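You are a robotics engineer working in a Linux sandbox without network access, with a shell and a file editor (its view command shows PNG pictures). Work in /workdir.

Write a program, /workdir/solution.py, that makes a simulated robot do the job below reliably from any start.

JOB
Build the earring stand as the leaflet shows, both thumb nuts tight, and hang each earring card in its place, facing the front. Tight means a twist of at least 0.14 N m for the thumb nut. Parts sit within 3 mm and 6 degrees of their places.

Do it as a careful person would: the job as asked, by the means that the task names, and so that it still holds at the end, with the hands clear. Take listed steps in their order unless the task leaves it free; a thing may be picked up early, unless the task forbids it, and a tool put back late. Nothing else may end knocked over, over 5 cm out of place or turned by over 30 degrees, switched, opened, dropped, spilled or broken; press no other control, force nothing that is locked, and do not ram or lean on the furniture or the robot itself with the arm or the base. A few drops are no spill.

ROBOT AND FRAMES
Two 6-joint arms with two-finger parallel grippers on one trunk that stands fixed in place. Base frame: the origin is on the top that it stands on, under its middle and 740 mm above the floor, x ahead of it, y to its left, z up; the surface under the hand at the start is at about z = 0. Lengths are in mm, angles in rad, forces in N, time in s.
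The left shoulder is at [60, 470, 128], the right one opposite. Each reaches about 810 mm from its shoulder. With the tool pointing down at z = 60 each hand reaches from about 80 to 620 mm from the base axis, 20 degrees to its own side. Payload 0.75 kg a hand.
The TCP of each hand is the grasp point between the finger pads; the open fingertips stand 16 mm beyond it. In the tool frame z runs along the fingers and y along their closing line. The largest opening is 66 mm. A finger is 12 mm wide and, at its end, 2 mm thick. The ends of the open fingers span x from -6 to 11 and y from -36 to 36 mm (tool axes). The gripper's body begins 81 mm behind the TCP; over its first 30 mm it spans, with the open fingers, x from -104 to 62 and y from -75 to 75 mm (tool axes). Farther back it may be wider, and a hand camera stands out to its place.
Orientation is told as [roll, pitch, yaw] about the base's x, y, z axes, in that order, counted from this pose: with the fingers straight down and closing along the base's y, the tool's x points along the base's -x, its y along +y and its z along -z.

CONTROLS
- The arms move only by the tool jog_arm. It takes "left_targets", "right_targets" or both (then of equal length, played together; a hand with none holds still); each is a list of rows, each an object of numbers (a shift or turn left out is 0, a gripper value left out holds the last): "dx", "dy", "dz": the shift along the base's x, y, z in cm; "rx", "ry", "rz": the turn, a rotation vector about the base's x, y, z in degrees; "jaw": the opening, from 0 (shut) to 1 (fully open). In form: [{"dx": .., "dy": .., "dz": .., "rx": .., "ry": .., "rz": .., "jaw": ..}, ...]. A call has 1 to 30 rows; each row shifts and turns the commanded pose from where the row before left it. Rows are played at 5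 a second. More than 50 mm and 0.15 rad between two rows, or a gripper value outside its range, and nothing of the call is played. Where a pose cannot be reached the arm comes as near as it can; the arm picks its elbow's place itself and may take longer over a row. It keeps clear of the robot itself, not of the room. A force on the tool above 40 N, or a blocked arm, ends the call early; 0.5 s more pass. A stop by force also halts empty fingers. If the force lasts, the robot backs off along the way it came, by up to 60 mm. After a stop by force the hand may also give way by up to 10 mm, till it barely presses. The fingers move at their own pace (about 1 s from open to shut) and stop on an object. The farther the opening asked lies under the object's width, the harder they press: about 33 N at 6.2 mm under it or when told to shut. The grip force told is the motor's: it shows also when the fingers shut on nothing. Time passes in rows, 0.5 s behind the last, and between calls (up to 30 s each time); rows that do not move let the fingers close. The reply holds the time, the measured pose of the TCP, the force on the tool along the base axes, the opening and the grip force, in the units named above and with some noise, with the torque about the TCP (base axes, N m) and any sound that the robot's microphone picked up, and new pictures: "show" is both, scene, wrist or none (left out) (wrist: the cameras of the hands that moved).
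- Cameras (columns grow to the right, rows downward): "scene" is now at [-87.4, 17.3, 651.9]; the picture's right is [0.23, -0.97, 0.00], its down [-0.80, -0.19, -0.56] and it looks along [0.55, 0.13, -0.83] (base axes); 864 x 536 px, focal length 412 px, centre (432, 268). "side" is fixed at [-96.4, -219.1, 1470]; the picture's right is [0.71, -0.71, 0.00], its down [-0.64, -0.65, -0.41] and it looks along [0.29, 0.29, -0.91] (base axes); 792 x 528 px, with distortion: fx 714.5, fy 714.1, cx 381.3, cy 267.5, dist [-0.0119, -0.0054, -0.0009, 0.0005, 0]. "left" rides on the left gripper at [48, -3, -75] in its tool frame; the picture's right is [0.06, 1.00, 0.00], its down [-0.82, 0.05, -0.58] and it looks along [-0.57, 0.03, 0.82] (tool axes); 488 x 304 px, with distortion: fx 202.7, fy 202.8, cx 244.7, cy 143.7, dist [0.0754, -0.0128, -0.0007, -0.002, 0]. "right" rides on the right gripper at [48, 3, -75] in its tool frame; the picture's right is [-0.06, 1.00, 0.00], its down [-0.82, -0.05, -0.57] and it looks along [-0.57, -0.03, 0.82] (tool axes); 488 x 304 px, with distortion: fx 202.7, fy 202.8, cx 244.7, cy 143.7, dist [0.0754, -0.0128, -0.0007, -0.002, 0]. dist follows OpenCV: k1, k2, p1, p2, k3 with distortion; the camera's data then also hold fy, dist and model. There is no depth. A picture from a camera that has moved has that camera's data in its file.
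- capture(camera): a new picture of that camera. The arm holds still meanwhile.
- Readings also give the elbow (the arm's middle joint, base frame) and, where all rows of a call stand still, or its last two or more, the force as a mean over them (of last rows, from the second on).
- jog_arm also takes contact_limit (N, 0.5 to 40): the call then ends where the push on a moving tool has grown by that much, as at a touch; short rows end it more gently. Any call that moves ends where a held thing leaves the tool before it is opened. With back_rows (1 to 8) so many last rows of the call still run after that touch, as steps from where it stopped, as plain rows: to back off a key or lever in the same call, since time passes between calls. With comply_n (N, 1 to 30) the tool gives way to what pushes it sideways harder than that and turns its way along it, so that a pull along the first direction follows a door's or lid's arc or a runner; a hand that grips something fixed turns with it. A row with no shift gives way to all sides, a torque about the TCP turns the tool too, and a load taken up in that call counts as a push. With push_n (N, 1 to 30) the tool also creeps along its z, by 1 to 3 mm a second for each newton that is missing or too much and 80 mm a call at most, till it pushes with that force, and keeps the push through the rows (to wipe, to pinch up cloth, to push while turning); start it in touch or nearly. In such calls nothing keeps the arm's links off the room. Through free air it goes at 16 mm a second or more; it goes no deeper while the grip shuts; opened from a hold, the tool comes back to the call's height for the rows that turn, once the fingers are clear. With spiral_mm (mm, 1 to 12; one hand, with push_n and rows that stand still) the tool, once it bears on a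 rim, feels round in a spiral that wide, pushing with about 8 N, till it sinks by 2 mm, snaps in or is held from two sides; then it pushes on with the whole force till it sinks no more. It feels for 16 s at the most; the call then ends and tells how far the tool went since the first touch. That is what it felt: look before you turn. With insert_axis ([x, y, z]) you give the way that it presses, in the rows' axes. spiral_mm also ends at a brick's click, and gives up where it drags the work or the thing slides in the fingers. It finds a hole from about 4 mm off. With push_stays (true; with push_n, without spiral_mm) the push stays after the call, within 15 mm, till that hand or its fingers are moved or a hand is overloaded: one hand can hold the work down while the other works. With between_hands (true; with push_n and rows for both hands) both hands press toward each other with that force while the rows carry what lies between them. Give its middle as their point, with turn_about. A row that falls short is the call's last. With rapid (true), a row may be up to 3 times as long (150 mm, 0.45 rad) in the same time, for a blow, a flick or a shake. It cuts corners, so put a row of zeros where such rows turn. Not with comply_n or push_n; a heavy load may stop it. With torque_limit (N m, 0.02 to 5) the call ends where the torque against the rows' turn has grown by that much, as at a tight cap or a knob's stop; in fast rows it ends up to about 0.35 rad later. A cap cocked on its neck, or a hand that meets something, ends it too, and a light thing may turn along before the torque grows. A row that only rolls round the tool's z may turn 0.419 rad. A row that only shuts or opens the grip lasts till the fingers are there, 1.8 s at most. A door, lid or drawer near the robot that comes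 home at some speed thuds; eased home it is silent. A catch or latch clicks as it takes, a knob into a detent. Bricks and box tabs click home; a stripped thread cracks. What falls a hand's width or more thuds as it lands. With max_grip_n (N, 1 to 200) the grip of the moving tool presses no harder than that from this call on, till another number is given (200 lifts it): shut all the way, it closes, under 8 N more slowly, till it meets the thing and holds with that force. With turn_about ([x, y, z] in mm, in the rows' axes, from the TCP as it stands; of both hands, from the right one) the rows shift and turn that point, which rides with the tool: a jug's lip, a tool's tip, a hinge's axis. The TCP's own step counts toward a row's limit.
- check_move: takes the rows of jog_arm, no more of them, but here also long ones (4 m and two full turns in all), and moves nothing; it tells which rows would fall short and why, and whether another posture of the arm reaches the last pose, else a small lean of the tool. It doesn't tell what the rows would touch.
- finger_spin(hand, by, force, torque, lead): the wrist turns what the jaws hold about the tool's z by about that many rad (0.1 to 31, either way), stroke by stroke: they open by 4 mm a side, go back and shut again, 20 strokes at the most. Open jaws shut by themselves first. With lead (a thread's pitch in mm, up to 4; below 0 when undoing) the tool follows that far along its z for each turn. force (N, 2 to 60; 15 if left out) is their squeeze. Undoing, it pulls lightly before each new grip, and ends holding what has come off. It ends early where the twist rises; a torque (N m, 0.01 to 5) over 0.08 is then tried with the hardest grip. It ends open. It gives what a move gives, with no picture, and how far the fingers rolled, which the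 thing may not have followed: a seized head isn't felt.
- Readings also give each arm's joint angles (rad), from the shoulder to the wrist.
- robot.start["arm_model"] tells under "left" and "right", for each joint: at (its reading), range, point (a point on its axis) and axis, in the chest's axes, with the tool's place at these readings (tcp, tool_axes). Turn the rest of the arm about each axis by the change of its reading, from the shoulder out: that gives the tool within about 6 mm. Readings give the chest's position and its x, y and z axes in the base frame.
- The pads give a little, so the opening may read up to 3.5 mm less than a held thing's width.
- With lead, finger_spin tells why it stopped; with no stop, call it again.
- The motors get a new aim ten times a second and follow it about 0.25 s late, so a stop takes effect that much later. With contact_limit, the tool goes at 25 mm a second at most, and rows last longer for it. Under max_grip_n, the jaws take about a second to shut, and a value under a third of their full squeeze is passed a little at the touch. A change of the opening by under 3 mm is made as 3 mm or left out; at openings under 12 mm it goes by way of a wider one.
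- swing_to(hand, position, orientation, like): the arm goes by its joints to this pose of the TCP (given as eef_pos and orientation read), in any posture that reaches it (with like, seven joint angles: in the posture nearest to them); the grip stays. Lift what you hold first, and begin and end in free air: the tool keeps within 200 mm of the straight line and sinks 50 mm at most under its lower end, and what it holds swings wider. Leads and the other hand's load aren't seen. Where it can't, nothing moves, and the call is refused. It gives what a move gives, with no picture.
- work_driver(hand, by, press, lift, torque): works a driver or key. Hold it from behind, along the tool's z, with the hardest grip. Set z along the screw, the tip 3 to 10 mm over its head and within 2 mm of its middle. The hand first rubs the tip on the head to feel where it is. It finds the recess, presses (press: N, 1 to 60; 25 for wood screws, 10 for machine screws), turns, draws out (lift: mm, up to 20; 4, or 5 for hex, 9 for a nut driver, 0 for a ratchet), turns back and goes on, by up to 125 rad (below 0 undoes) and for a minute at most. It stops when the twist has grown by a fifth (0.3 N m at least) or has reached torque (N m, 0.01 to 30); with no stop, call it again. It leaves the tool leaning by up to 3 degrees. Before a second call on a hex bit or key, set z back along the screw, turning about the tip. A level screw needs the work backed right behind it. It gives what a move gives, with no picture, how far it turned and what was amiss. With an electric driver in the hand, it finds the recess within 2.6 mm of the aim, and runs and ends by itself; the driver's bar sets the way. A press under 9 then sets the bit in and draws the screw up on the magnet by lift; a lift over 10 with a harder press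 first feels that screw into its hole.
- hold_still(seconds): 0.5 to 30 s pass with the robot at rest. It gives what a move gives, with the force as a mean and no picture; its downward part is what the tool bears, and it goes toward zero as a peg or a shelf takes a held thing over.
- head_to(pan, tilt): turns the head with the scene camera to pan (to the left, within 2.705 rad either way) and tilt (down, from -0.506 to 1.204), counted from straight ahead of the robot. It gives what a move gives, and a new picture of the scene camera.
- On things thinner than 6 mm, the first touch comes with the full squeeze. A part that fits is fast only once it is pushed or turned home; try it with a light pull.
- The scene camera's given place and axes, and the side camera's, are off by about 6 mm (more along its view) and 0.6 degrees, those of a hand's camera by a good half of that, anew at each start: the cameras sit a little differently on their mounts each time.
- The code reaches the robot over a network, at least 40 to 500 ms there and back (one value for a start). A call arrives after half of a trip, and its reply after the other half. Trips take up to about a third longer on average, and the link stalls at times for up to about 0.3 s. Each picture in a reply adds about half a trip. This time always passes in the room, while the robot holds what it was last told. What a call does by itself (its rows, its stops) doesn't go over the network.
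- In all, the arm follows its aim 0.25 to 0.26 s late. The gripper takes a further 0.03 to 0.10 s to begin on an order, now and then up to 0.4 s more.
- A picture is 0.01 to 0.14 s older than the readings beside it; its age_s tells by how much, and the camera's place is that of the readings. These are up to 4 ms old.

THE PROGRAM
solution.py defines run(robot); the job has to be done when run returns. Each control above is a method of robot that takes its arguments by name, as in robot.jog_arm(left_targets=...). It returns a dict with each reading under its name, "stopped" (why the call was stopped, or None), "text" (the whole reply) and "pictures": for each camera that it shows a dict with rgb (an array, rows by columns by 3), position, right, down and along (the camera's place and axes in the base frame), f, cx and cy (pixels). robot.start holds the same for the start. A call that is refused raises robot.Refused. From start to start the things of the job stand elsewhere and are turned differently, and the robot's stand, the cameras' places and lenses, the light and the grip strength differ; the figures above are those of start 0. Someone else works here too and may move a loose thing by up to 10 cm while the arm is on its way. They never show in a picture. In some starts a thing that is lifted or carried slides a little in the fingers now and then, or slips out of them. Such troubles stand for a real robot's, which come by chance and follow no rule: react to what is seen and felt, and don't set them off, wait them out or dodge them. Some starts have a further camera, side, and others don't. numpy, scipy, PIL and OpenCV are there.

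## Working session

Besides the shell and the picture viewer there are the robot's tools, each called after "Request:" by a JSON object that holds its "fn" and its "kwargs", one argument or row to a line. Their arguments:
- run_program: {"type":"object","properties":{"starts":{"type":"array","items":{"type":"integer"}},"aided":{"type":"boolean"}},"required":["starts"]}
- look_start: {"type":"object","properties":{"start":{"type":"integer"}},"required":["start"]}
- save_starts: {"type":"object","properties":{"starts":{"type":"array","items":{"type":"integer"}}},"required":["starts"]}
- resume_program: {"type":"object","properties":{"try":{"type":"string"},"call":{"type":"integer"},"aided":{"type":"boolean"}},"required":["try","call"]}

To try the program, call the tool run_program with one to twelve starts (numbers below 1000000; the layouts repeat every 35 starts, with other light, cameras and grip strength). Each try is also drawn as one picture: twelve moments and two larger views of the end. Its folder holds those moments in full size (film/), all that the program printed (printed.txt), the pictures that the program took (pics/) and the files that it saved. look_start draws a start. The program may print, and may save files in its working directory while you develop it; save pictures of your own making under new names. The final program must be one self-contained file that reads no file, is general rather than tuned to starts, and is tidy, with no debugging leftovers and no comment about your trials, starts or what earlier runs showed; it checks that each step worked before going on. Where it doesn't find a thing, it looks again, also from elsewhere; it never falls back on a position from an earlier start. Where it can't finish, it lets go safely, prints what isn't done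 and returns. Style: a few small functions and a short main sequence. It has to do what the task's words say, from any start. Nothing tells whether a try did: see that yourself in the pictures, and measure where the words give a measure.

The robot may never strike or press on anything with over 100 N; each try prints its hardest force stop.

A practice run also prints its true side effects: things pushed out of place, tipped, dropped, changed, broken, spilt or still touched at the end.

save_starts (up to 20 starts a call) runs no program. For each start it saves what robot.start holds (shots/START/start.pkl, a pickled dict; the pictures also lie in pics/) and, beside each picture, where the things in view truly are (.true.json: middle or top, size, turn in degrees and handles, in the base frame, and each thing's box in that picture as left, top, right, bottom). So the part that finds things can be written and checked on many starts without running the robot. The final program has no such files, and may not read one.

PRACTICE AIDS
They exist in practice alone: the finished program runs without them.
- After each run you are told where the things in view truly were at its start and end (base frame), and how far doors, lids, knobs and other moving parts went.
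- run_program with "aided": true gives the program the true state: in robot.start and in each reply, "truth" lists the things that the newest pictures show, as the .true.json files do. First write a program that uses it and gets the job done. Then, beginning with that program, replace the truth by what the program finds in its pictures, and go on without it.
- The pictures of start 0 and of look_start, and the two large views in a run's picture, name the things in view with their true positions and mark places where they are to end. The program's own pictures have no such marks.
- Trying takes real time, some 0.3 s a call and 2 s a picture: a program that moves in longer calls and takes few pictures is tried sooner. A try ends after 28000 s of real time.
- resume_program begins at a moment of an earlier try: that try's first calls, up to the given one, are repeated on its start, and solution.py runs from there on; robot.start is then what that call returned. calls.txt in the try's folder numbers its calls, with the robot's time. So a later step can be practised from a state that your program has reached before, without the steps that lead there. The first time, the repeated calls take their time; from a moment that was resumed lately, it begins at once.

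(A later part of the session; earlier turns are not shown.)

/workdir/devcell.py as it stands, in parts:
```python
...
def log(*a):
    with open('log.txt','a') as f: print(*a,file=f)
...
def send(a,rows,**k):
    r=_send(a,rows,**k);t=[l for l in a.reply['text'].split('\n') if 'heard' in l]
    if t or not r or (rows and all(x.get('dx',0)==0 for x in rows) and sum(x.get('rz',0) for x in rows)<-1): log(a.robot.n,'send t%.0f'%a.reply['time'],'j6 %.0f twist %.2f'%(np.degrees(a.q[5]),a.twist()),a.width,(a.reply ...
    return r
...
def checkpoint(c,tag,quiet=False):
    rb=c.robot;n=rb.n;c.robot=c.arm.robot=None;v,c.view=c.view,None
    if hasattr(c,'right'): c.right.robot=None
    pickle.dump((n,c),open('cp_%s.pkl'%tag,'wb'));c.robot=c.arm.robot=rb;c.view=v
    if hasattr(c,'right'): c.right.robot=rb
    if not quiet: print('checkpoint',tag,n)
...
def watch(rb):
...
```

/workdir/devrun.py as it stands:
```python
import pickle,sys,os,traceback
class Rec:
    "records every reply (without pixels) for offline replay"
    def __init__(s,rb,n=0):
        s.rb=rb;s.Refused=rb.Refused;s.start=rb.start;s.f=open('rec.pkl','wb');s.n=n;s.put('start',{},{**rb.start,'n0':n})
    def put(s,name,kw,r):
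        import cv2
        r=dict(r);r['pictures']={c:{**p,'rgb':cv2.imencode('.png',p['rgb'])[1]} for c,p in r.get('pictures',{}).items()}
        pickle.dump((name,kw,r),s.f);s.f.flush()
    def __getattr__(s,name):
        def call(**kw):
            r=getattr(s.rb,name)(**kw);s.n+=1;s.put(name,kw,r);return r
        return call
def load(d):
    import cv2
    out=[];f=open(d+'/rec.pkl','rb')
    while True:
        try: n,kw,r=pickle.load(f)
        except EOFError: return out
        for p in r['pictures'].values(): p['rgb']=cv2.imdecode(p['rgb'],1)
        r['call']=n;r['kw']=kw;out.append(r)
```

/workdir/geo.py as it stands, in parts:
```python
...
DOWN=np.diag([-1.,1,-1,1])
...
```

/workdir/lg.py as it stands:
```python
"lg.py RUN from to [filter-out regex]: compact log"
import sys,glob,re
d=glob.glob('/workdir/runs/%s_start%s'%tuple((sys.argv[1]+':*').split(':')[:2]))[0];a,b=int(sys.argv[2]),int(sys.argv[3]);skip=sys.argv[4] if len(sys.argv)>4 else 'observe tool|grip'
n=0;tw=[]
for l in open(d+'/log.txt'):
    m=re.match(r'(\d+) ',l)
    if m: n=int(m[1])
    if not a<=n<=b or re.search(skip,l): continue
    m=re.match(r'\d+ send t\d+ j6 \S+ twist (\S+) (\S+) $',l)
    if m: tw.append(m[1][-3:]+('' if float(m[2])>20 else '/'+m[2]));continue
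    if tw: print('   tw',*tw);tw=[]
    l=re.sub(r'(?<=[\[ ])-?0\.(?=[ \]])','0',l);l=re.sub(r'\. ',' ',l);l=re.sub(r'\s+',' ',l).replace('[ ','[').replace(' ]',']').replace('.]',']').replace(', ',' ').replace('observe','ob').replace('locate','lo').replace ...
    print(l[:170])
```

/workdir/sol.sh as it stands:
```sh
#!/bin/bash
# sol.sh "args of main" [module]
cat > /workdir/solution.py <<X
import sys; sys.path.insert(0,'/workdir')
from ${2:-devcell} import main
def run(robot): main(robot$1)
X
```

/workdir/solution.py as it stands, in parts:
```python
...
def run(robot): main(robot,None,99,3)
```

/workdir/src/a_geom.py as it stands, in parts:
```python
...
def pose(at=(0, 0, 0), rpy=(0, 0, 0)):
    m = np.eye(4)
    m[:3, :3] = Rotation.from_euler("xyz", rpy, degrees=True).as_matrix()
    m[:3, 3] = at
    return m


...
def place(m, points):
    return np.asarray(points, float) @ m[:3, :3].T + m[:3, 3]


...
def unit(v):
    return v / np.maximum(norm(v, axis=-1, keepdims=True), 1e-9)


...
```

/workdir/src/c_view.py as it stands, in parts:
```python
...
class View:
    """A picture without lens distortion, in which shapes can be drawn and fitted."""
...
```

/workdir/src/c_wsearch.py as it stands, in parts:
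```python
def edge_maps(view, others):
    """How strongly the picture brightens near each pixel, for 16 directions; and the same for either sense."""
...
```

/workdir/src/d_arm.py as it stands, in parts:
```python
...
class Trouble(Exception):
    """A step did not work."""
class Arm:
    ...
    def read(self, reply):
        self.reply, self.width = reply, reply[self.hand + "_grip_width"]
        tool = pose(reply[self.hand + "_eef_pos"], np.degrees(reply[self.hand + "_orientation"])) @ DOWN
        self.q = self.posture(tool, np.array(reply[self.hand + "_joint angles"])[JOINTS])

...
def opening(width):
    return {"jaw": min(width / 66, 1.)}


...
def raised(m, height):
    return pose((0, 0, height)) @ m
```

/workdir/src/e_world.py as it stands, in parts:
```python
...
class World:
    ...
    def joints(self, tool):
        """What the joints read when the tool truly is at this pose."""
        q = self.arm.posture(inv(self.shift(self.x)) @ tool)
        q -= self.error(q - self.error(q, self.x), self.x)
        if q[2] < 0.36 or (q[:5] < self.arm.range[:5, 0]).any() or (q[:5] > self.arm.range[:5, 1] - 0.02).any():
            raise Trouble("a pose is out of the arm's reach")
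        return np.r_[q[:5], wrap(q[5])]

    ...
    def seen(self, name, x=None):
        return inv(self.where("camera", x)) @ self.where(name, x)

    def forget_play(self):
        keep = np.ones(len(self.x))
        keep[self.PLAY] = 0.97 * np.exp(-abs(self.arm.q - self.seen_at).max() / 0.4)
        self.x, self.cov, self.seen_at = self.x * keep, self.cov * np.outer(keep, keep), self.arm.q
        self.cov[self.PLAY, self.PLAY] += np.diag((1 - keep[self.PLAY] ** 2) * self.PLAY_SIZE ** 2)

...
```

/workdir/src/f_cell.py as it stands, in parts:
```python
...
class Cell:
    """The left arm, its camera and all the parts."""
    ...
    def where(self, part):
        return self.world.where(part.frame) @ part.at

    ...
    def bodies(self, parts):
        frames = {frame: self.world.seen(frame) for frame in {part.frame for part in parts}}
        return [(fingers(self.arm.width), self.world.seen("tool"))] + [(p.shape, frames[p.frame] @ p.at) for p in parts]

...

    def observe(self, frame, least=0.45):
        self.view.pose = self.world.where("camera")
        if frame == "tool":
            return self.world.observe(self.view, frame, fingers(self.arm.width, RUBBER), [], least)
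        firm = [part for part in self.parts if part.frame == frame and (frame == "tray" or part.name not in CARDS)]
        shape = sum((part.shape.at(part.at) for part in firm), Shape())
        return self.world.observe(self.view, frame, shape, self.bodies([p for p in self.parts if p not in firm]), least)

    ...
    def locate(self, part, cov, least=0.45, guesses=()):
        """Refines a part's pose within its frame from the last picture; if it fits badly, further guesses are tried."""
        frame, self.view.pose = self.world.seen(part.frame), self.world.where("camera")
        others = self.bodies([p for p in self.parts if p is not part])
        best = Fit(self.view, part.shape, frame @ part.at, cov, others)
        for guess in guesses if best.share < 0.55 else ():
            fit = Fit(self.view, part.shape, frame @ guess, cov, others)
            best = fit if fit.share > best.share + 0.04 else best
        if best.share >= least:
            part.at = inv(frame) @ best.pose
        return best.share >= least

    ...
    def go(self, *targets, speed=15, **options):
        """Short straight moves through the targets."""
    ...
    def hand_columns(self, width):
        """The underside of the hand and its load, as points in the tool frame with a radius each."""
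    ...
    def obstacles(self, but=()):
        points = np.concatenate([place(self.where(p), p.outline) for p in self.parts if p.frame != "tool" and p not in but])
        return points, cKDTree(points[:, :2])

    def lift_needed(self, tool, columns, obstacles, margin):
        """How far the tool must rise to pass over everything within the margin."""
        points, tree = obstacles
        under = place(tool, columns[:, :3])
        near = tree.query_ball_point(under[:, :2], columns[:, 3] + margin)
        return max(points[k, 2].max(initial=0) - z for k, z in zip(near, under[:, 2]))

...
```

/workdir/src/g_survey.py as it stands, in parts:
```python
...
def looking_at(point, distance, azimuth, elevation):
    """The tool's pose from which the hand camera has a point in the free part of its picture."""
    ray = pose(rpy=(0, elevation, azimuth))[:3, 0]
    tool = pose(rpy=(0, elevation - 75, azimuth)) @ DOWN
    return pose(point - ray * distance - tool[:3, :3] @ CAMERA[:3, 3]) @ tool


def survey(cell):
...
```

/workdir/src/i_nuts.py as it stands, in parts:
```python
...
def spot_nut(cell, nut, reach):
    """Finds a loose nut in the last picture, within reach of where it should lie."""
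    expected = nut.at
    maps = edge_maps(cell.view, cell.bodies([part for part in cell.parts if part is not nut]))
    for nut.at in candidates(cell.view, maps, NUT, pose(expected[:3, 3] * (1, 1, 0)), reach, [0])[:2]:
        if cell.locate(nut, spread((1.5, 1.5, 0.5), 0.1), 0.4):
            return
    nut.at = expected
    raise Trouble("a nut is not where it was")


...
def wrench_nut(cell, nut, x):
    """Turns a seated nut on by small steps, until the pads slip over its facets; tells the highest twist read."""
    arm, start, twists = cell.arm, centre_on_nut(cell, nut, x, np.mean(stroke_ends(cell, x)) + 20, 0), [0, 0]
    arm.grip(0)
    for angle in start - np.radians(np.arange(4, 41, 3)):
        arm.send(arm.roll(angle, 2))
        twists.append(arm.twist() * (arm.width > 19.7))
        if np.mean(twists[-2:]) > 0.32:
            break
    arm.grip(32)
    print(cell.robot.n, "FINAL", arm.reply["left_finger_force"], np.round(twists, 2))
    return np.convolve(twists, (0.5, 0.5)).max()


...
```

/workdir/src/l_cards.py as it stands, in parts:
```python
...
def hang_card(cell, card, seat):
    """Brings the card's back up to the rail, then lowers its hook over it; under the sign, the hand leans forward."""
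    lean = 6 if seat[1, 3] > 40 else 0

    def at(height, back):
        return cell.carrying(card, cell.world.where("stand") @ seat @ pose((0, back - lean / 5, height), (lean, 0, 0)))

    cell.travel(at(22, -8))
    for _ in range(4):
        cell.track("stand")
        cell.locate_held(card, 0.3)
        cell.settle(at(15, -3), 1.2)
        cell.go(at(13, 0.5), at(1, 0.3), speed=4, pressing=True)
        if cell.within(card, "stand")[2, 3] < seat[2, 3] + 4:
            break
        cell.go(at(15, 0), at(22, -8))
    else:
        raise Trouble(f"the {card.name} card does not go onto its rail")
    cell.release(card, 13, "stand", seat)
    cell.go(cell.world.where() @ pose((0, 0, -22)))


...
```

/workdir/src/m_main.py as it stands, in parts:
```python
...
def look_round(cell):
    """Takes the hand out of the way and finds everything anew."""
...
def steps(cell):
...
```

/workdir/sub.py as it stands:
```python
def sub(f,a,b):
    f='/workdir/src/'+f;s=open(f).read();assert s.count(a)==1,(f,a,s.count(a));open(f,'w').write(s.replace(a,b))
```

```bash
cd /workdir; python3 - <<'E'
from sub import sub
sub('l_cards.py',"lean = 6 if seat[1, 3] > 40 else 0","lean = 8 if seat[1, 3] > 40 else 0")
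sub('l_cards.py',"at(13, 0.5), at(1, 0.3), speed=4","at(13, 0.5), at(4, 0.5), at(0.5, 3.5), speed=4")
sub('f_cell.py','''    def observe(self, frame, least=0.45):
        self.view.pose = self.world.where("camera")
        if frame == "tool":
            return self.world.observe(self.view, frame,''','''    def picture(self):
        """The last hand picture, with the camera's place as it is now known."""
        self.view.pose = self.world.where("camera")
        return self.view

    def observe(self, frame, least=0.45):
        if frame == "tool":
            return self.world.observe(self.picture(), frame,''')
sub('f_cell.py','''self.world.observe(self.view, frame, shape, self''','''self.world.observe(self.picture(), frame, shape, self''')
sub('f_cell.py','''        frame, self.view.pose = self.world.seen(part.frame), self.world.where("camera")
        others = self.bodies([p for p in self.parts if p is not part])
        best = Fit(self.view,''','''        frame, others = self.world.seen(part.frame), self.bodies([p for p in self.parts if p is not part])
        best = Fit(self.picture(),''')
sub('i_nuts.py','maps = edge_maps(cell.view, cell','maps = edge_maps(cell.picture(), cell')
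sub('i_nuts.py','''    print(cell.robot.n, "FINAL", arm.reply["left_finger_force"], np.round(twists, 2))\n''','')
E
cat > dropset.py <<'E'
"dev: runs the job without nuts, with injected drops; pictures of each drop go to drop_N.pkl"
from devcell import *
import devcell,traceback
INJ={'on':None}
_travel=Cell.travel
def travel(c,target,jaw=None,**k):
    if INJ['on'] is not None and any(p.frame=='tool' for p in c.parts):
        INJ['now']=INJ['on'];INJ['on']=None
    return _travel(c,target,jaw,**k)
Cell.travel=travel
_fol=Arm.follow
def follow(a,path,*b,**k):
    if INJ.get('now') is not None:
        j=int(INJ['now']*(len(path)-1));INJ['now']=None
        rows=a.rows(path[:j+6])+[{}]*3
        j=max(j-2,0);rows[j].update(opening(a.width+10));rows[min(j+5,len(rows)-1)].update(opening(0))
        a.send(rows);a.goal=a.q
        raise Trouble('injected drop')
    return _fol(a,path,*b,**k)
Arm.follow=follow
def round_views(c,point,dist,el,count):
    opts=[]
    for az in range(0,360,20):
        t=looking_at(point,dist,az,el)
        try: q=c.world.joints(t)
        except Trouble: continue
        if c.lift_needed(t,c.hand_columns(66),c.obstacles(),5)<10 and abs(q[5])<2.9: opts.append((q[5],t))
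    opts.sort(key=lambda o:o[0]);out=[]
    if not opts: return out
    for i in np.unique(np.linspace(0,len(opts)-1,count+(len(opts)>14)).round().astype(int)[:count]):
        c.travel(opts[i][1],jaw=66);r=c.robot.capture(camera='left');c.view=View(r['pictures']['left']);c.world.forget_play()
        sh=[c.observe(f) for f in ('stand','rack','tray')]
        out.append(dict(pic=r['pictures']['left'],cam=c.world.where('camera'),tool=c.world.where(),w=c.arm.width,truth=r.get('truth'),share=sh,parts=[(p.name,p.frame,c.where(p)) for p in c.parts]))
    return out
NAMES={'side':'stepped side','rail':'card rail','sign':'stall sign',**{k:'earring card' for k in CARDS}}
def record(c,part,start,real):
    stop=c.world.where()[:3,3];c.parts.remove(part);n=c.robot.n
    c.go(raised(c.world.where(),20));c.travel(pose((200,640,270))@DOWN,jaw=66)
    r=c.robot.head_to(pan=.35,tilt=.98);c.arm.read(r)
    back=stop+unit(start-stop)*min(norm(start-stop),110);back[2]=20
    far=round_views(c,back,290,64,4)
    T=[t for rr in [r]+far for t in rr.get('truth') or [] if t['name']==NAMES.get(part.name)]
    known=[place(c.where(p),(p.outline.min(0)+p.outline.max(0))/2) for p in c.parts if NAMES.get(p.name)==NAMES.get(part.name)]+LOST+[np.zeros(3)]
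    gap=lambda t:min(norm(np.array(t['centre'])-k) for k in known)
    t=max(T,key=gap) if T else None
    near=round_views(c,np.array(t['centre']),175,62,3) if t and t['centre'][2]>-20 else []
    if t: LOST.append(np.array(t['centre']))
    pickle.dump(dict(name=part.name,start=start,stop=stop,head=r['pictures']['scene'],far=far,near=near,truth=t,real=real,lost=list(LOST[:-1])),open('drop_%d.pkl'%n,'wb'))
    log(n,'DROP',part.name,real,t and (t['centre'],t['tilt'],t['foot_top_z']))
LOST=[]
def main(robot,inject=True):
    dev.print=lambda *a:log(*a);dev.d6=d6;dev.TRIES=3
    s=int(os.getcwd().split('start')[-1]);rng=np.random.default_rng(s);out=[]
    drop={0:[2,3,1],1:[2,3,4,5,6,7],2:[2,4+s%3,7]+list(9+rng.choice(9,3,replace=False)),3:[3]+list(9+rng.choice(9,5,replace=False))}[s%4] if inject else []
    try:
        c=Cell(watch(Rec(robot)));survey(c);S=steps(c)
        for k in ([0,2,3,1] if inject and s%4==0 else range(8 if inject and s%4==1 else 18 if inject else 20)):
            step=S[k]
            if k in (2,3) and k not in drop: continue
            if step[0]==fit_card and k not in drop and not any(p.name=='rail' and p.frame=='stand' and abs(p.at[1,3]-step[2][1,3])<5 for p in c.parts): continue
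            log(c.robot.n,'STEP',k,step[0].__name__);checkpoint(c,k,quiet=True)
            INJ['on']=rng.uniform(.1,1) if k in drop else None
            start=c.where(step[1])[:3,3] if len(step)>1 and k<18 else None
            for _ in range(2):
                try: step[0](c,*step[1:]);break
                except Trouble as e:
                    log(c.robot.n,'TROUBLE',k,e);out.append('%d %s'%(k,str(e)[:25]))
                    held=[p for p in c.parts if p.frame=='tool']
                    if held and (c.arm.width<1 or 'injected' in str(e)): record(c,held[0],start,'injected' not in str(e));break
                    look_round(c)
            if k<2 and step[1].frame!='stand' and not(inject and s%4==0): break
        if not inject:
            c.robot.hold_still(seconds=30);c.robot.capture(camera='left')
    except Exception as e: log(traceback.format_exc());out.append('CRASH %d %r'%(k,e))
    print([o for o in out if 'injected' not in o])
E
cat > tilts.py <<'E'
from dev import *
from devrun import load
for d in sorted(glob.glob('runs/%s_*'%sys.argv[1])):
    L=load(d);last=[r['truth'] for r in L if r.get('truth')][-1]
    print(d[5:],'bars',[b for a,b in sorted((t['centre'][2],t['tilt']) for t in last if t['name'] in('card rail','stall sign'))],
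      'cards',[[t['tilt'] for t in last if t['name']=='earring card' and abs(t['centre'][2]-61-28*row)<5] for row in range(3)])
E
./sol.sh ",False" dropset
```

```text
(no output)
```

Request:
{"fn": "run_program", "kwargs": {
  "starts": [3,5,6,7,8,9,11,12],
  "aided": true
}}

```text
start 3: the program ran to its end; ended at 583 s after 307 calls; force stops 0; side effects: none; picture: runs/032_start3/film.png
truly, at the start (base frame, mm): earring stand base middle [398.0, 206.0, 18.0], turned -92.0 degrees; stepped side middle [365.0, 517.0, 84.0], turned -93.0 degrees; stepped side middle [364.0, 477.0, 84.0], turned -93.0 degrees; card rail middle [350.0, 364.0, 32.0], turned -3.0 degrees; card rail middle [352.0, 390.0, 32.0], turned -3.0 degrees; card rail middle [353.0, 416.0, 32.0], turned -3.0 degrees; stall sign middle [354.0, 442.0, 45.0], turned -3.0 degrees; earring card middle [410.0, -17.0, 31.0], turned -82.0 degrees; earring card middle [347.0, 31.0, 31.0], turned -82.0 degrees; earring card middle [473.0, -65.0, 31.0], turned -82.0 degrees; earring card middle [362.0, -80.0, 31.0], turned -82.0 degrees; earring card middle [402.0, 39.0, 31.0], turned -82.0 degrees; earring card middle [465.0, -10.0, 31.0], turned -82.0 degrees; earring card middle [417.0, -72.0, 31.0], turned -82.0 degrees; earring card middle [354.0, -24.0, 31.0], turned -82.0 degrees; earring card middle [458.0, 46.0, 31.0], turned -82.0 degrees
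truly, at the end (base frame, mm): earring stand base middle [398.0, 206.0, 18.0], turned -92.0 degrees; stepped side middle [404.0, 290.0, 84.0], turned -92.0 degrees; stepped side middle [397.0, 121.0, 84.0], turned -92.0 degrees; card rail middle [375.0, 206.0, 74.0], turned -92.0 degrees; card rail middle [413.0, 205.0, 102.0], turned -92.0 degrees; card rail middle [451.0, 203.0, 130.0], turned -92.0 degrees; stall sign middle [476.0, 202.0, 171.0], turned -92.0 degrees; earring card middle [377.0, 257.0, 61.0], turned -92.0 degrees; earring card middle [453.0, 255.0, 117.0], turned -92.0 degrees; earring card middle [372.0, 152.0, 61.0], turned -92.0 degrees; earring card middle [415.0, 255.0, 89.0], turned -92.0 degrees; earring card middle [413.0, 203.0, 89.0], turned -92.0 degrees; earring card middle [411.0, 152.0, 89.0], turned -92.0 degrees; earring card middle [448.0, 151.0, 117.0], turned -92.0 degrees; earring card middle [450.0, 204.0, 117.0], turned -92.0 degrees; earring card middle [375.0, 205.0, 61.0], turned -92.0 degrees
['10 the hand is blocked', '13 the cream card is not on ']

start 5: the program ran to its end; ended at 817 s after 373 calls; force stops 0; side effects: none; picture: runs/032_start5/film.png
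truly, at the start (base frame, mm): earring stand base middle [319.0, 207.0, 18.0], turned -3.0 degrees; stepped side middle [367.0, 522.0, 84.0], turned -92.0 degrees; stepped side middle [366.0, 482.0, 84.0], turned -92.0 degrees; card rail middle [353.0, 369.0, 32.0], turned -2.0 degrees; card rail middle [354.0, 395.0, 32.0], turned -2.0 degrees; card rail middle [355.0, 421.0, 32.0], turned -2.0 degrees; stall sign middle [356.0, 446.0, 45.0], turned -2.0 degrees; earring card middle [418.0, -41.0, 31.0], turned -87.0 degrees; earring card middle [359.0, 12.0, 31.0], turned -87.0 degrees; earring card middle [476.0, -94.0, 31.0], turned -87.0 degrees; earring card middle [365.0, -100.0, 31.0], turned -87.0 degrees; earring card middle [415.0, 15.0, 31.0], turned -87.0 degrees; earring card middle [474.0, -38.0, 31.0], turned -87.0 degrees; earring card middle [420.0, -97.0, 31.0], turned -87.0 degrees; earring card middle [362.0, -44.0, 31.0], turned -87.0 degrees; earring card middle [471.0, 18.0, 31.0], turned -87.0 degrees
truly, at the end (base frame, mm): earring stand base middle [319.0, 206.0, 18.0], turned -3.0 degrees; stepped side middle [235.0, 213.0, 84.0], turned -3.0 degrees; stepped side middle [404.0, 205.0, 84.0], turned -3.0 degrees; card rail middle [318.0, 183.0, 74.0], turned -3.0 degrees; card rail middle [320.0, 221.0, 102.0], turned -3.0 degrees; card rail middle [322.0, 259.0, 130.0], turned -3.0 degrees; stall sign middle [324.0, 285.0, 171.0], turned -3.0 degrees; earring card middle [265.0, 185.0, 61.0], turned -3.0 degrees; earring card middle [270.0, 262.0, 117.0], turned -3.0 degrees; earring card middle [370.0, 180.0, 61.0], turned -3.0 degrees; earring card middle [269.0, 223.0, 89.0], turned -3.0 degrees; earring card middle [319.0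, 221.0, 89.0], turned -3.0 degrees; earring card middle [268.0, 243.0, 21.0], turned 86.0 degrees; earring card middle [375.0, 256.0, 117.0], turned -3.0 degrees; earring card middle [322.0, 259.0, 117.0], turned -3.0 degrees; earring card middle [316.0, 183.0, 61.0], turned -3.0 degrees
['14 the teal card does not go', '14 the teal card does not go']

start 6: the program ran to its end; ended at 885 s after 450 calls; force stops 0; side effects: none; picture: runs/032_start6/film.png
truly, at the start (base frame, mm): earring stand base middle [371.0, 186.0, 18.0], turned 4.0 degrees; stepped side middle [301.0, 486.0, 84.0], turned -99.0 degrees; stepped side middle [294.0, 447.0, 84.0], turned -99.0 degrees; card rail middle [268.0, 335.0, 32.0], turned -9.0 degrees; card rail middle [272.0, 361.0, 32.0], turned -9.0 degrees; card rail middle [276.0, 387.0, 32.0], turned -9.0 degrees; stall sign middle [280.0, 412.0, 45.0], turned -9.0 degrees; earring card middle [431.0, -12.0, 31.0], turned -92.0 degrees; earring card middle [377.0, 46.0, 31.0], turned -92.0 degrees; earring card middle [484.0, -71.0, 31.0], turned -92.0 degrees; earring card middle [372.0, -66.0, 31.0], turned -92.0 degrees; earring card middle [433.0, 43.0, 31.0], turned -92.0 degrees; earring card middle [487.0, -15.0, 31.0], turned -92.0 degrees; earring card middle [428.0, -68.0, 31.0], turned -92.0 degrees; earring card middle [375.0, -10.0, 31.0], turned -92.0 degrees; earring card middle [489.0, 41.0, 31.0], turned -92.0 degrees
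truly, at the end (base frame, mm): earring stand base middle [364.0, 179.0, 18.0], turned 0.0 degrees; stepped side middle [279.0, 181.0, 84.0], turned 0.0 degrees; stepped side middle [449.0, 182.0, 84.0], turned 0.0 degrees; card rail middle [364.0, 156.0, 74.0], turned 0.0 degrees; card rail middle [364.0, 194.0, 102.0], turned -180.0 degrees; card rail middle [364.0, 232.0, 130.0], turned 0.0 degrees; stall sign middle [363.0, 260.0, 175.0], turned 2.0 degrees; earring card middle [314.0, 156.0, 61.0], turned 0.0 degrees; earring card middle [311.0, 231.0, 117.0], turned 0.0 degrees; earring card middle [415.0, 156.0, 61.0], turned 0.0 degrees; earring card middle [416.0, 305.0, 3.0], turned -31.0 degrees; earring card middle [361.0, 193.0, 89.0], turned 0.0 degrees; earring card middle [401.0, 69.0, 21.0], turned -180.0 degrees; earring card middle [415.0, 232.0, 117.0], turned 0.0 degrees; earring card middle [366.0, 231.0, 117.0], turned 0.0 degrees; earring card middle [363.0, 156.0, 61.0], turned 0.0 degrees
['4 the hand is blocked', '12 the teal is not between t', '12 the teal card does not go', '13 the cream card does not g', '14 the teal card does not go', '14 the teal card does not go', '15 the pink card is not on i', '17 the pink card does not go', '17 the pink card is not on i']

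start 7: the program ran to its end; ended at 688 s after 340 calls; force stops 0; side effects: none; picture: runs/032_start7/film.png
truly, at the start (base frame, mm): earring stand base middle [387.0, 196.0, 18.0], turned -87.0 degrees; stepped side middle [389.0, 507.0, 84.0], turned -86.0 degrees; stepped side middle [392.0, 467.0, 84.0], turned -86.0 degrees; card rail middle [391.0, 353.0, 32.0], turned 4.0 degrees; card rail middle [390.0, 379.0, 32.0], turned 4.0 degrees; card rail middle [388.0, 405.0, 32.0], turned 4.0 degrees; stall sign middle [386.0, 431.0, 45.0], turned 4.0 degrees; earring card middle [432.0, -20.0, 31.0], turned -87.0 degrees; earring card middle [373.0, 33.0, 31.0], turned -87.0 degrees; earring card middle [491.0, -73.0, 31.0], turned -87.0 degrees; earring card middle [379.0, -79.0, 31.0], turned -87.0 degrees; earring card middle [429.0, 36.0, 31.0], turned -87.0 degrees; earring card middle [488.0, -17.0, 31.0], turned -87.0 degrees; earring card middle [435.0, -76.0, 31.0], turned -87.0 degrees; earring card middle [376.0, -23.0, 31.0], turned -87.0 degrees; earring card middle [485.0, 39.0, 31.0], turned -87.0 degrees
truly, at the end (base frame, mm): earring stand base middle [387.0, 196.0, 18.0], turned -87.0 degrees; stepped side middle [385.0, 289.0, 84.0], turned -87.0 degrees; stepped side middle [394.0, 119.0, 84.0], turned -87.0 degrees; card rail middle [364.0, 201.0, 75.0], turned 93.0 degrees; card rail middle [401.0, 206.0, 103.0], turned 93.0 degrees; card rail middle [439.0, 211.0, 130.0], turned -87.0 degrees; stall sign middle [464.0, 215.0, 171.0], turned -87.0 degrees; earring card middle [401.0, -23.0, 31.0], turned -85.0 degrees; earring card middle [437.0, 249.0, 117.0], turned -87.0 degrees; earring card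 middle [463.0, -73.0, 31.0], turned -85.0 degrees; earring card middle [399.0, 246.0, 90.0], turned -87.0 degrees; earring card middle [402.0, 198.0, 90.0], turned -87.0 degrees; earring card middle [193.0, 485.0, 5.0], turned 59.0 degrees; earring card middle [442.0, 162.0, 117.0], turned -87.0 degrees; earring card middle [440.0, 198.0, 117.0], turned -87.0 degrees; earring card middle [451.0, 38.0, 31.0], turned -85.0 degrees
['14 the teal card does not go', '14 a move was cut short: sto', '15 the pink is not between t', "15 a pose is out of the arm'", 'CRASH 15 Trouble("a pose is out of the arm\'s reach")']

start 8: the program ran to its end; ended at 897 s after 436 calls; force stops 0; side effects: es card02 on the floor; picture: runs/032_start8/film.png
truly, at the start (base frame, mm): earring stand base middle [341.0, 206.0, 18.0], turned -11.0 degrees; stepped side middle [423.0, 513.0, 84.0], turned -98.0 degrees; stepped side middle [417.0, 474.0, 84.0], turned -98.0 degrees; card rail middle [395.0, 362.0, 32.0], turned -8.0 degrees; card rail middle [398.0, 388.0, 32.0], turned -8.0 degrees; card rail middle [401.0, 413.0, 32.0], turned -8.0 degrees; stall sign middle [405.0, 439.0, 45.0], turned -8.0 degrees; earring card middle [414.0, -40.0, 31.0], turned -88.0 degrees; earring card middle [356.0, 14.0, 31.0], turned -88.0 degrees; earring card middle [472.0, -94.0, 31.0], turned -88.0 degrees; earring card middle [360.0, -98.0, 31.0], turned -88.0 degrees; earring card middle [412.0, 16.0, 31.0], turned -88.0 degrees; earring card middle [470.0, -38.0, 31.0], turned -88.0 degrees; earring card middle [416.0, -96.0, 31.0], turned -88.0 degrees; earring card middle [358.0, -42.0, 31.0], turned -88.0 degrees; earring card middle [468.0, 18.0, 31.0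], turned -88.0 degrees
truly, at the end (base frame, mm): earring stand base middle [341.0, 206.0, 18.0], turned -11.0 degrees; stepped side middle [259.0, 224.0, 84.0], turned -11.0 degrees; stepped side middle [426.0, 192.0, 84.0], turned -11.0 degrees; card rail middle [338.0, 183.0, 74.0], turned -11.0 degrees; card rail middle [345.0, 220.0, 102.0], turned -11.0 degrees; card rail middle [352.0, 257.0, 130.0], turned -11.0 degrees; stall sign middle [357.0, 283.0, 171.0], turned -11.0 degrees; earring card middle [286.0, 193.0, 61.0], turned -11.0 degrees; earring card middle [301.0, 267.0, 117.0], turned -11.0 degrees; earring card middle [674.0, 342.0, -735.0], turned -79.0 degrees; earring card middle [295.0, 230.0, 89.0], turned -11.0 degrees; earring card middle [547.0, 458.0, 5.0], turned -64.0 degrees; earring card middle [397.0, 210.0, 89.0], turned -11.0 degrees; earring card middle [403.0, 247.0, 117.0], turned -11.0 degrees; earring card middle [351.0, 257.0, 117.0], turned -11.0 degrees; earring card middle [340.0, 182.0, 61.0], turned -11.0 degrees
['12 the teal card does not go', '13 the cream card does not g', '13 the cream card does not g', '17 the pink card does not go', '17 the pink card does not go']

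start 9: the program ran to its end; ended at 784 s after 384 calls; force stops 0; side effects: none; picture: runs/032_start9/film.png
truly, at the start (base frame, mm): earring stand base middle [375.0, 185.0, 18.0], turned -89.0 degrees; stepped side middle [416.0, 496.0, 84.0], turned -92.0 degrees; stepped side middle [414.0, 456.0, 84.0], turned -92.0 degrees; card rail middle [403.0, 342.0, 32.0], turned -2.0 degrees; card rail middle [404.0, 368.0, 32.0], turned -2.0 degrees; card rail middle [405.0, 394.0, 32.0], turned -2.0 degrees; stall sign middle [405.0, 420.0, 45.0], turned -2.0 degrees; earring card middle [434.0, -33.0, 31.0], turned -85.0 degrees; earring card middle [374.0, 18.0, 31.0], turned -85.0 degrees; earring card middle [494.0, -85.0, 31.0], turned -85.0 degrees; earring card middle [383.0, -94.0, 31.0], turned -85.0 degrees; earring card middle [429.0, 22.0, 31.0], turned -85.0 degrees; earring card middle [490.0, -29.0, 31.0], turned -85.0 degrees; earring card middle [439.0, -89.0, 31.0], turned -85.0 degrees; earring card middle [378.0, -38.0, 31.0], turned -85.0 degrees; earring card middle [485.0, 27.0, 31.0], turned -85.0 degrees
truly, at the end (base frame, mm): earring stand base middle [376.0, 185.0, 18.0], turned -89.0 degrees; stepped side middle [377.0, 269.0, 84.0], turned -89.0 degrees; stepped side middle [380.0, 99.0, 84.0], turned -89.0 degrees; card rail middle [352.0, 184.0, 74.0], turned 91.0 degrees; card rail middle [390.0, 184.0, 102.0], turned 91.0 degrees; card rail middle [428.0, 185.0, 130.0], turned -89.0 degrees; stall sign middle [454.0, 186.0, 171.0], turned -89.0 degrees; earring card middle [351.0, 235.0, 61.0], turned -89.0 degrees; earring card middle [427.0, 236.0, 117.0], turned -89.0 degrees; earring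 card middle [353.0, 134.0, 61.0], turned -89.0 degrees; earring card middle [305.0, 296.0, 15.0], turned 1.0 degrees; earring card middle [390.0, 183.0, 89.0], turned -89.0 degrees; earring card middle [502.0, -23.0, 17.0], turned -79.0 degrees; earring card middle [315.0, 124.0, 23.0], turned 45.0 degrees; earring card middle [428.0, 184.0, 117.0], turned -89.0 degrees; earring card middle [352.0, 183.0, 61.0], turned -89.0 degrees
['11 the black card does not g', '11 the black card does not g', '12 the teal card does not go', '12 the teal card does not go', '14 a move was cut short: sto']

start 11: the program ran to its end; ended at 872 s after 396 calls; force stops 0; side effects: none; picture: runs/032_start11/film.png
truly, at the start (base frame, mm): earring stand base middle [339.0, 188.0, 18.0], turned 168.0 degrees; stepped side middle [341.0, 505.0, 84.0], turned -85.0 degrees; stepped side middle [345.0, 465.0, 84.0], turned -85.0 degrees; card rail middle [347.0, 351.0, 32.0], turned 5.0 degrees; card rail middle [345.0, 377.0, 32.0], turned 5.0 degrees; card rail middle [342.0, 403.0, 32.0], turned 5.0 degrees; stall sign middle [340.0, 429.0, 45.0], turned 5.0 degrees; earring card middle [420.0, -22.0, 31.0], turned -92.0 degrees; earring card middle [366.0, 36.0, 31.0], turned -92.0 degrees; earring card middle [474.0, -80.0, 31.0], turned -92.0 degrees; earring card middle [363.0, -76.0, 31.0], turned -92.0 degrees; earring card middle [422.0, 34.0, 31.0], turned -92.0 degrees; earring card middle [476.0, -24.0, 31.0], turned -92.0 degrees; earring card middle [418.0, -78.0, 31.0], turned -92.0 degrees; earring card middle [364.0, -20.0, 31.0], turned -92.0 degrees; earring card middle [478.0, 32.0, 31.0], turned -92.0 degrees
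truly, at the end (base frame, mm): earring stand base middle [339.0, 187.0, 18.0], turned 168.0 degrees; stepped side middle [422.0, 167.0, 84.0], turned 168.0 degrees; stepped side middle [255.0, 201.0, 84.0], turned 168.0 degrees; card rail middle [344.0, 209.0, 74.0], turned -12.0 degrees; card rail middle [336.0, 172.0, 102.0], turned -12.0 degrees; card rail middle [329.0, 135.0, 130.0], turned -12.0 degrees; stall sign middle [323.0, 110.0, 171.0], turned -12.0 degrees; earring card middle [395.0, 199.0, 61.0], turned 168.0 degrees; earring card middle [382.0, 124.0, 117.0], turned 168.0 degrees; earring card middle [293.0, 220.0, 61.0], turned 168.0 degrees; earring card middle [393.0, 161.0, 89.0], turned 168.0 degrees; earring card middle [338.0, 172.0, 89.0], turned 168.0 degrees; earring card middle [323.0, 173.0, 34.0], turned 84.0 degrees; earring card middle [282.0, 145.0, 117.0], turned 168.0 degrees; earring card middle [330.0, 135.0, 117.0], turned 168.0 degrees; earring card middle [345.0, 209.0, 61.0], turned 168.0 degrees
['11 the hand is blocked', '14 the teal card does not go', '14 the teal is not between t', '15 the pink card does not go']

start 12: the program ran to its end; ended at 143 s after 49 calls; force stops 0; side effects: none; picture: runs/032_start12/film.png
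truly, at the start (base frame, mm): earring stand base middle [381.0, 253.0, 18.0], turned -81.0 degrees; stepped side middle [308.0, 568.0, 84.0], turned -93.0 degrees; stepped side middle [306.0, 528.0, 84.0], turned -93.0 degrees; card rail middle [293.0, 415.0, 32.0], turned -3.0 degrees; card rail middle [294.0, 441.0, 32.0], turned -3.0 degrees; card rail middle [295.0, 467.0, 32.0], turned -3.0 degrees; stall sign middle [296.0, 493.0, 45.0], turned -3.0 degrees; earring card middle [417.0, 13.0, 31.0], turned -95.0 degrees; earring card middle [366.0, 73.0, 31.0], turned -95.0 degrees; earring card middle [469.0, -47.0, 31.0], turned -95.0 degrees; earring card middle [357.0, -38.0, 31.0], turned -95.0 degrees; earring card middle [422.0, 69.0, 31.0], turned -95.0 degrees; earring card middle [473.0, 8.0, 31.0], turned -95.0 degrees; earring card middle [413.0, -43.0, 31.0], turned -95.0 degrees; earring card middle [361.0, 17.0, 31.0], turned -95.0 degrees; earring card middle [478.0, 64.0, 31.0], turned -95.0 degrees
truly, at the end (base frame, mm): earring stand base middle [381.0, 253.0, 18.0], turned -81.0 degrees; stepped side middle [307.0, 531.0, 82.0], turned -93.0 degrees; stepped side middle [397.0, 169.0, 84.0], turned -81.0 degrees; card rail middle [293.0, 415.0, 32.0], turned -3.0 degrees; card rail middle [294.0, 441.0, 32.0], turned -3.0 degrees; card rail middle [295.0, 467.0, 32.0], turned -3.0 degrees; stall sign middle [296.0, 493.0, 45.0], turned -3.0 degrees; earring card middle [417.0, 13.0, 31.0], turned -95.0 degrees; earring card middle [366.0, 73.0, 31.0], turned -95.0 degrees; earring card middle [469.0, -47.0, 31.0], turned -95.0 degrees; earring card middle [357.0, -38.0, 31.0], turned -95.0 degrees; earring card middle [422.0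, 69.0, 31.0], turned -95.0 degrees; earring card middle [473.0, 8.0, 31.0], turned -95.0 degrees; earring card middle [413.0, -43.0, 31.0], turned -95.0 degrees; earring card middle [361.0, 17.0, 31.0], turned -95.0 degrees; earring card middle [478.0, 64.0, 31.0], turned -95.0 degrees
['1 a move was cut short: sto']
```

```bash
cd /workdir; python3 tilts.py 032; grep -n "STEP\|TROUBLE" runs/032_start5/log.txt | tail -14; python3 - <<'E'
import subprocess,re
l=[x for x in open('/workdir/runs/032_start5/log.txt') if 'STEP 1' in x]
n={x.split()[2]:int(x.split()[0]) for x in l}
print(subprocess.run(['python3','lg.py','032:5',str(n['13']),str(n['14']+28)],capture_output=True,text=True).stdout)
E
```

```text
032_start11 bars [1, 7, 7, 0] cards [[5, 1, 5], [7, 7], [8, 8, 8]]
032_start12 bars [0, 0, 0, 0] cards [[], [], []]
032_start3 bars [0, 7, 7, 0] cards [[1, 0, 1], [7, 7, 7], [7, 7, 7]]
032_start5 bars [0, 7, 7, 0] cards [[5, 1, 5], [7, 7], [7, 7, 7]]
032_start6 bars [1, 7, 7, 3] cards [[5, 1, 5], [7], [7, 7, 7]]
032_start7 bars [0, 7, 7, 7] cards [[], [7, 7], [7, 7, 7]]
032_start8 bars [0, 0, 7, 0] cards [[5, 5], [3, 1], [7, 7, 7]]
032_start9 bars [6, 0, 7, 0] cards [[7, 7, 7], [4], [7, 7]]
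175:143 STEP 8 fetch_tray
185:152 STEP 9 fit_card
205:168 STEP 10 fit_card
226:186 STEP 11 fit_card
247:205 STEP 12 fit_card
267:223 STEP 13 fit_card
285:239 STEP 14 fit_card
319:269 TROUBLE 14 the teal card does not go onto its rail
350:293 TROUBLE 14 the teal card does not go onto its rail
358:297 STEP 15 fit_card
381:315 STEP 16 fit_card
403:331 STEP 17 fit_card
455:368 STEP 18 return_tray
456:368 STEP 19 inspect
223 ob stand 0.74 [0.1 -0.3 0.6] [-0.1 -0.2 0.1] 
223 lo teal stand True 0.92/47 [1.4 0.4 0 0.1 0 0.1] 
223 STEP 13 fit_card 
225 t482 r40 [397 25 88] err [0 0 0.8] [0 0.1 0] F [-2.0 2.5 0.6] w 26.0 
226 ob tray 0.73 [-0.8 -1.1 -0.3] [-0.2 0.2 0.2] 
226 lo cream tray True 0.74/57 [-0.2 0 -0.1 -0.2 0 0.1] 
227 t484 r3 [397 24 70] err [0 0.3 -4.8] [0.1 0.4 0] F [4.0 -4.6 -0.1] w 26.0 
228 t486 r1 [398 24 75] err [0.4 0.1 0] [-0.1 0.2 0] F [-0.5 1.5 -1.2] w 26.0 
229 t487 r2 [398 24 67] err [0.5 0.3 1.4] [-0.2 0 0.1] F [3.2 -3.0 1.2] w 26.0 
231 t491 r5 [396 25 77] err [-0.1 0.4 -4.7] [0.4 0.1 -0.1] F [-0.4 0.2 -1.6] w 7.1 
233 t501 r43 [321 216 147] err [0.8 0.2 0.5] [0 -0.2 0.2] F [-0.6 -1.1 0.8] w 7.1 
234 ob stand 0.77 [-0.5 0.2 -0.6] [0 0.2 -0.1] 
234 lo cream tool True 0.70/43 [0.6 0 1.1 -1.3 0.8 -0.1] 
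235 t503 r2 [319 221 140] err [0 -0.5 1.2] [-0.1 0.1 -0.1] F [1.8 -1.0 0.2] w 7.1 
236 t506 r7 [319 226 125] err [-0.6 -2 1.6] [-0.3 -0.3 -0.2] F [1.7 -3.0 1.5] w 7.1 
238 t508 r3 [318 228 145] err [-0.6 0.7 -1.2] [-0.1 -0.1 0.1] F [-0.4 -0.1 -0.9] w 13.0 
239 ob stand 0.74 [0.5 -0.2 0.1] [0 0 -0.1] 
239 lo cream stand True 0.75/51 [-1.4 -0.9 0.1 3.1 0.1 -0.1] 
239 STEP 14 fit_card 
241 t520 r42 [451 -26 85] err [0 0.1 3.2] [-0.1 -0.1 0.1] F [-3.7 4.7 -1.3] w 26.0 
242 ob tray 0.76 [0.1 -0.9 -0.6] [-0.1 0.1 0] 
242 lo teal tray True 0.86/36 [0 0 0 0 0 0] 
243 t522 r4 [451 -26 75] err [-0.4 1.1 3.2] [-0.3 -0.3 0] F [-2.2 2.5 -0.2] w 26.0 
244 t523 r1 [452 -26 74] err [-0.1 0.9 2.6] [0.1 0 0] F [0.0 0.6 -0.2] w 26.0 
245 t524 r1 [451 -27 73] err [-0.3 0.1 1.2] [-0.1 0 0.1] F [0.3 1.1 0.5] w 26.0 
246 t526 r2 [451 -27 63] err [-1.1 -0.1 1.7] [0.2 0.1 0] F [0.7 -1.4 0.4] w 26.0 
247 t527 r1 [451 -28 61] err [-0.4 -0.5 -0.9] [0.1 0 -0.1] F [2.1 -3.6 0.0] w 26.0 
249 t531 r5 [450 -27 71] err [-0.3 -0.1 -5.6] [0.4 0.3 0] F [4.3 -4.8 1.4] w 7.4 
251 t542 r44 [367 214 144] err [-0.9 0.2 -0.8] [-0.1 -0.3 0] F [0.1 -0.5 0.6] w 7.4 
252 ob stand 0.69 [-0.1 0.2 -0.5] [-0.1 0.1 -0.1] 
252 lo teal tool True 0.75/27 [-0.1 -0.1 1.3 -0.4 0.7 0.1] 
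253 t544 r2 [367 218 136] err [-0.9 -0.4 -0.1] [0.1 0.2 0.1] F [0.3 0.0 0.5] w 7.4 
254 t546 r7 [370 224 128] err [1.9 -1.1 6] [-0.3 -0.7 -0.1] F [0.5 -3.0 5.3] w 7.4 
255 t548 r4 [367 214 143] err [-0.3 0.6 -0.8] [0.2 0 0] F [-1.4 2.0 -0.3] w 7.4 
256 ob stand 0.71 [-0.2 -0.6 0] [0.1 0 0.1] 
256 lo teal tool True 0.71/25 [0.1 0.1 0.8 1.1 -0.5 0.2] 
257 t550 r2 [367 219 136] err [-0.2 -0.6 0.3] [0.2 -0.2 0.1] F [1.5 -1.7 -0.8] w 7.4 
258 t552 r7 [369 224 129] err [1 -1.6 7.8] [-0.4 -0.8 -0.3] F [0.7 -3.0 8.1] w 7.4 
259 t554 r4 [367 215 142] err [-0.7 0.8 -0.4] [-0.1 0.1 0.1] F [-1.1 0.8 -0.4] w 7.4 
260 ob stand 0.69 [0.2 -0.1 0.4] [0 -0.1 0] 
260 lo teal tool True 0.78/26 [0 0 0.1 1 -0.8 0.1] 
261 t556 r2 [368 219 136] err [0.6 -0.4 1.7] [0.2 0.1 0.2] F [2.3 -2.4 0.1] w 7.4 
262 t557 r1 [368 219 135] err [0.1 -0.3 0.1] [0 0 -0.1] F [1.0 -1.9 -0.5] w 7.4 
263 t560 r7 [370 225 129] err [2.2 -1.1 8.9] [-0.4 -1.3 -0.3] F [0.7 -1.9 8.4] w 7.4 
264 t562 r4 [367 216 140] err [-0.3 1.1 -1.4] [0 -0.1 -0.2] F [-2.6 1.2 -0.5] w 7.4 
265 ob stand 0.67 [0 0.4 -0.6] [-0.1 0.1 0.1] 
265 lo teal tool True 0.71/29 [-0.1 -0.1 -0.5 -0.5 0.6 -0.2] 
266 t563 r1 [368 218 135] err [1 -0.6 -1.1] [0.1 0 -0.1] F [0.4 0.0 0.7] w 7.4 
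267 t565 r1 [367 219 136] err [-0.4 -0.2 0.1] [-0.1 0 0] F [2.4 -1.7 0.1] w 7.4 
```

```bash
cd /workdir; python3 ov.py 032:5 234 239 252 256 c=2 s=3 crop=120,90,370,290
```

```text
(no output)
```

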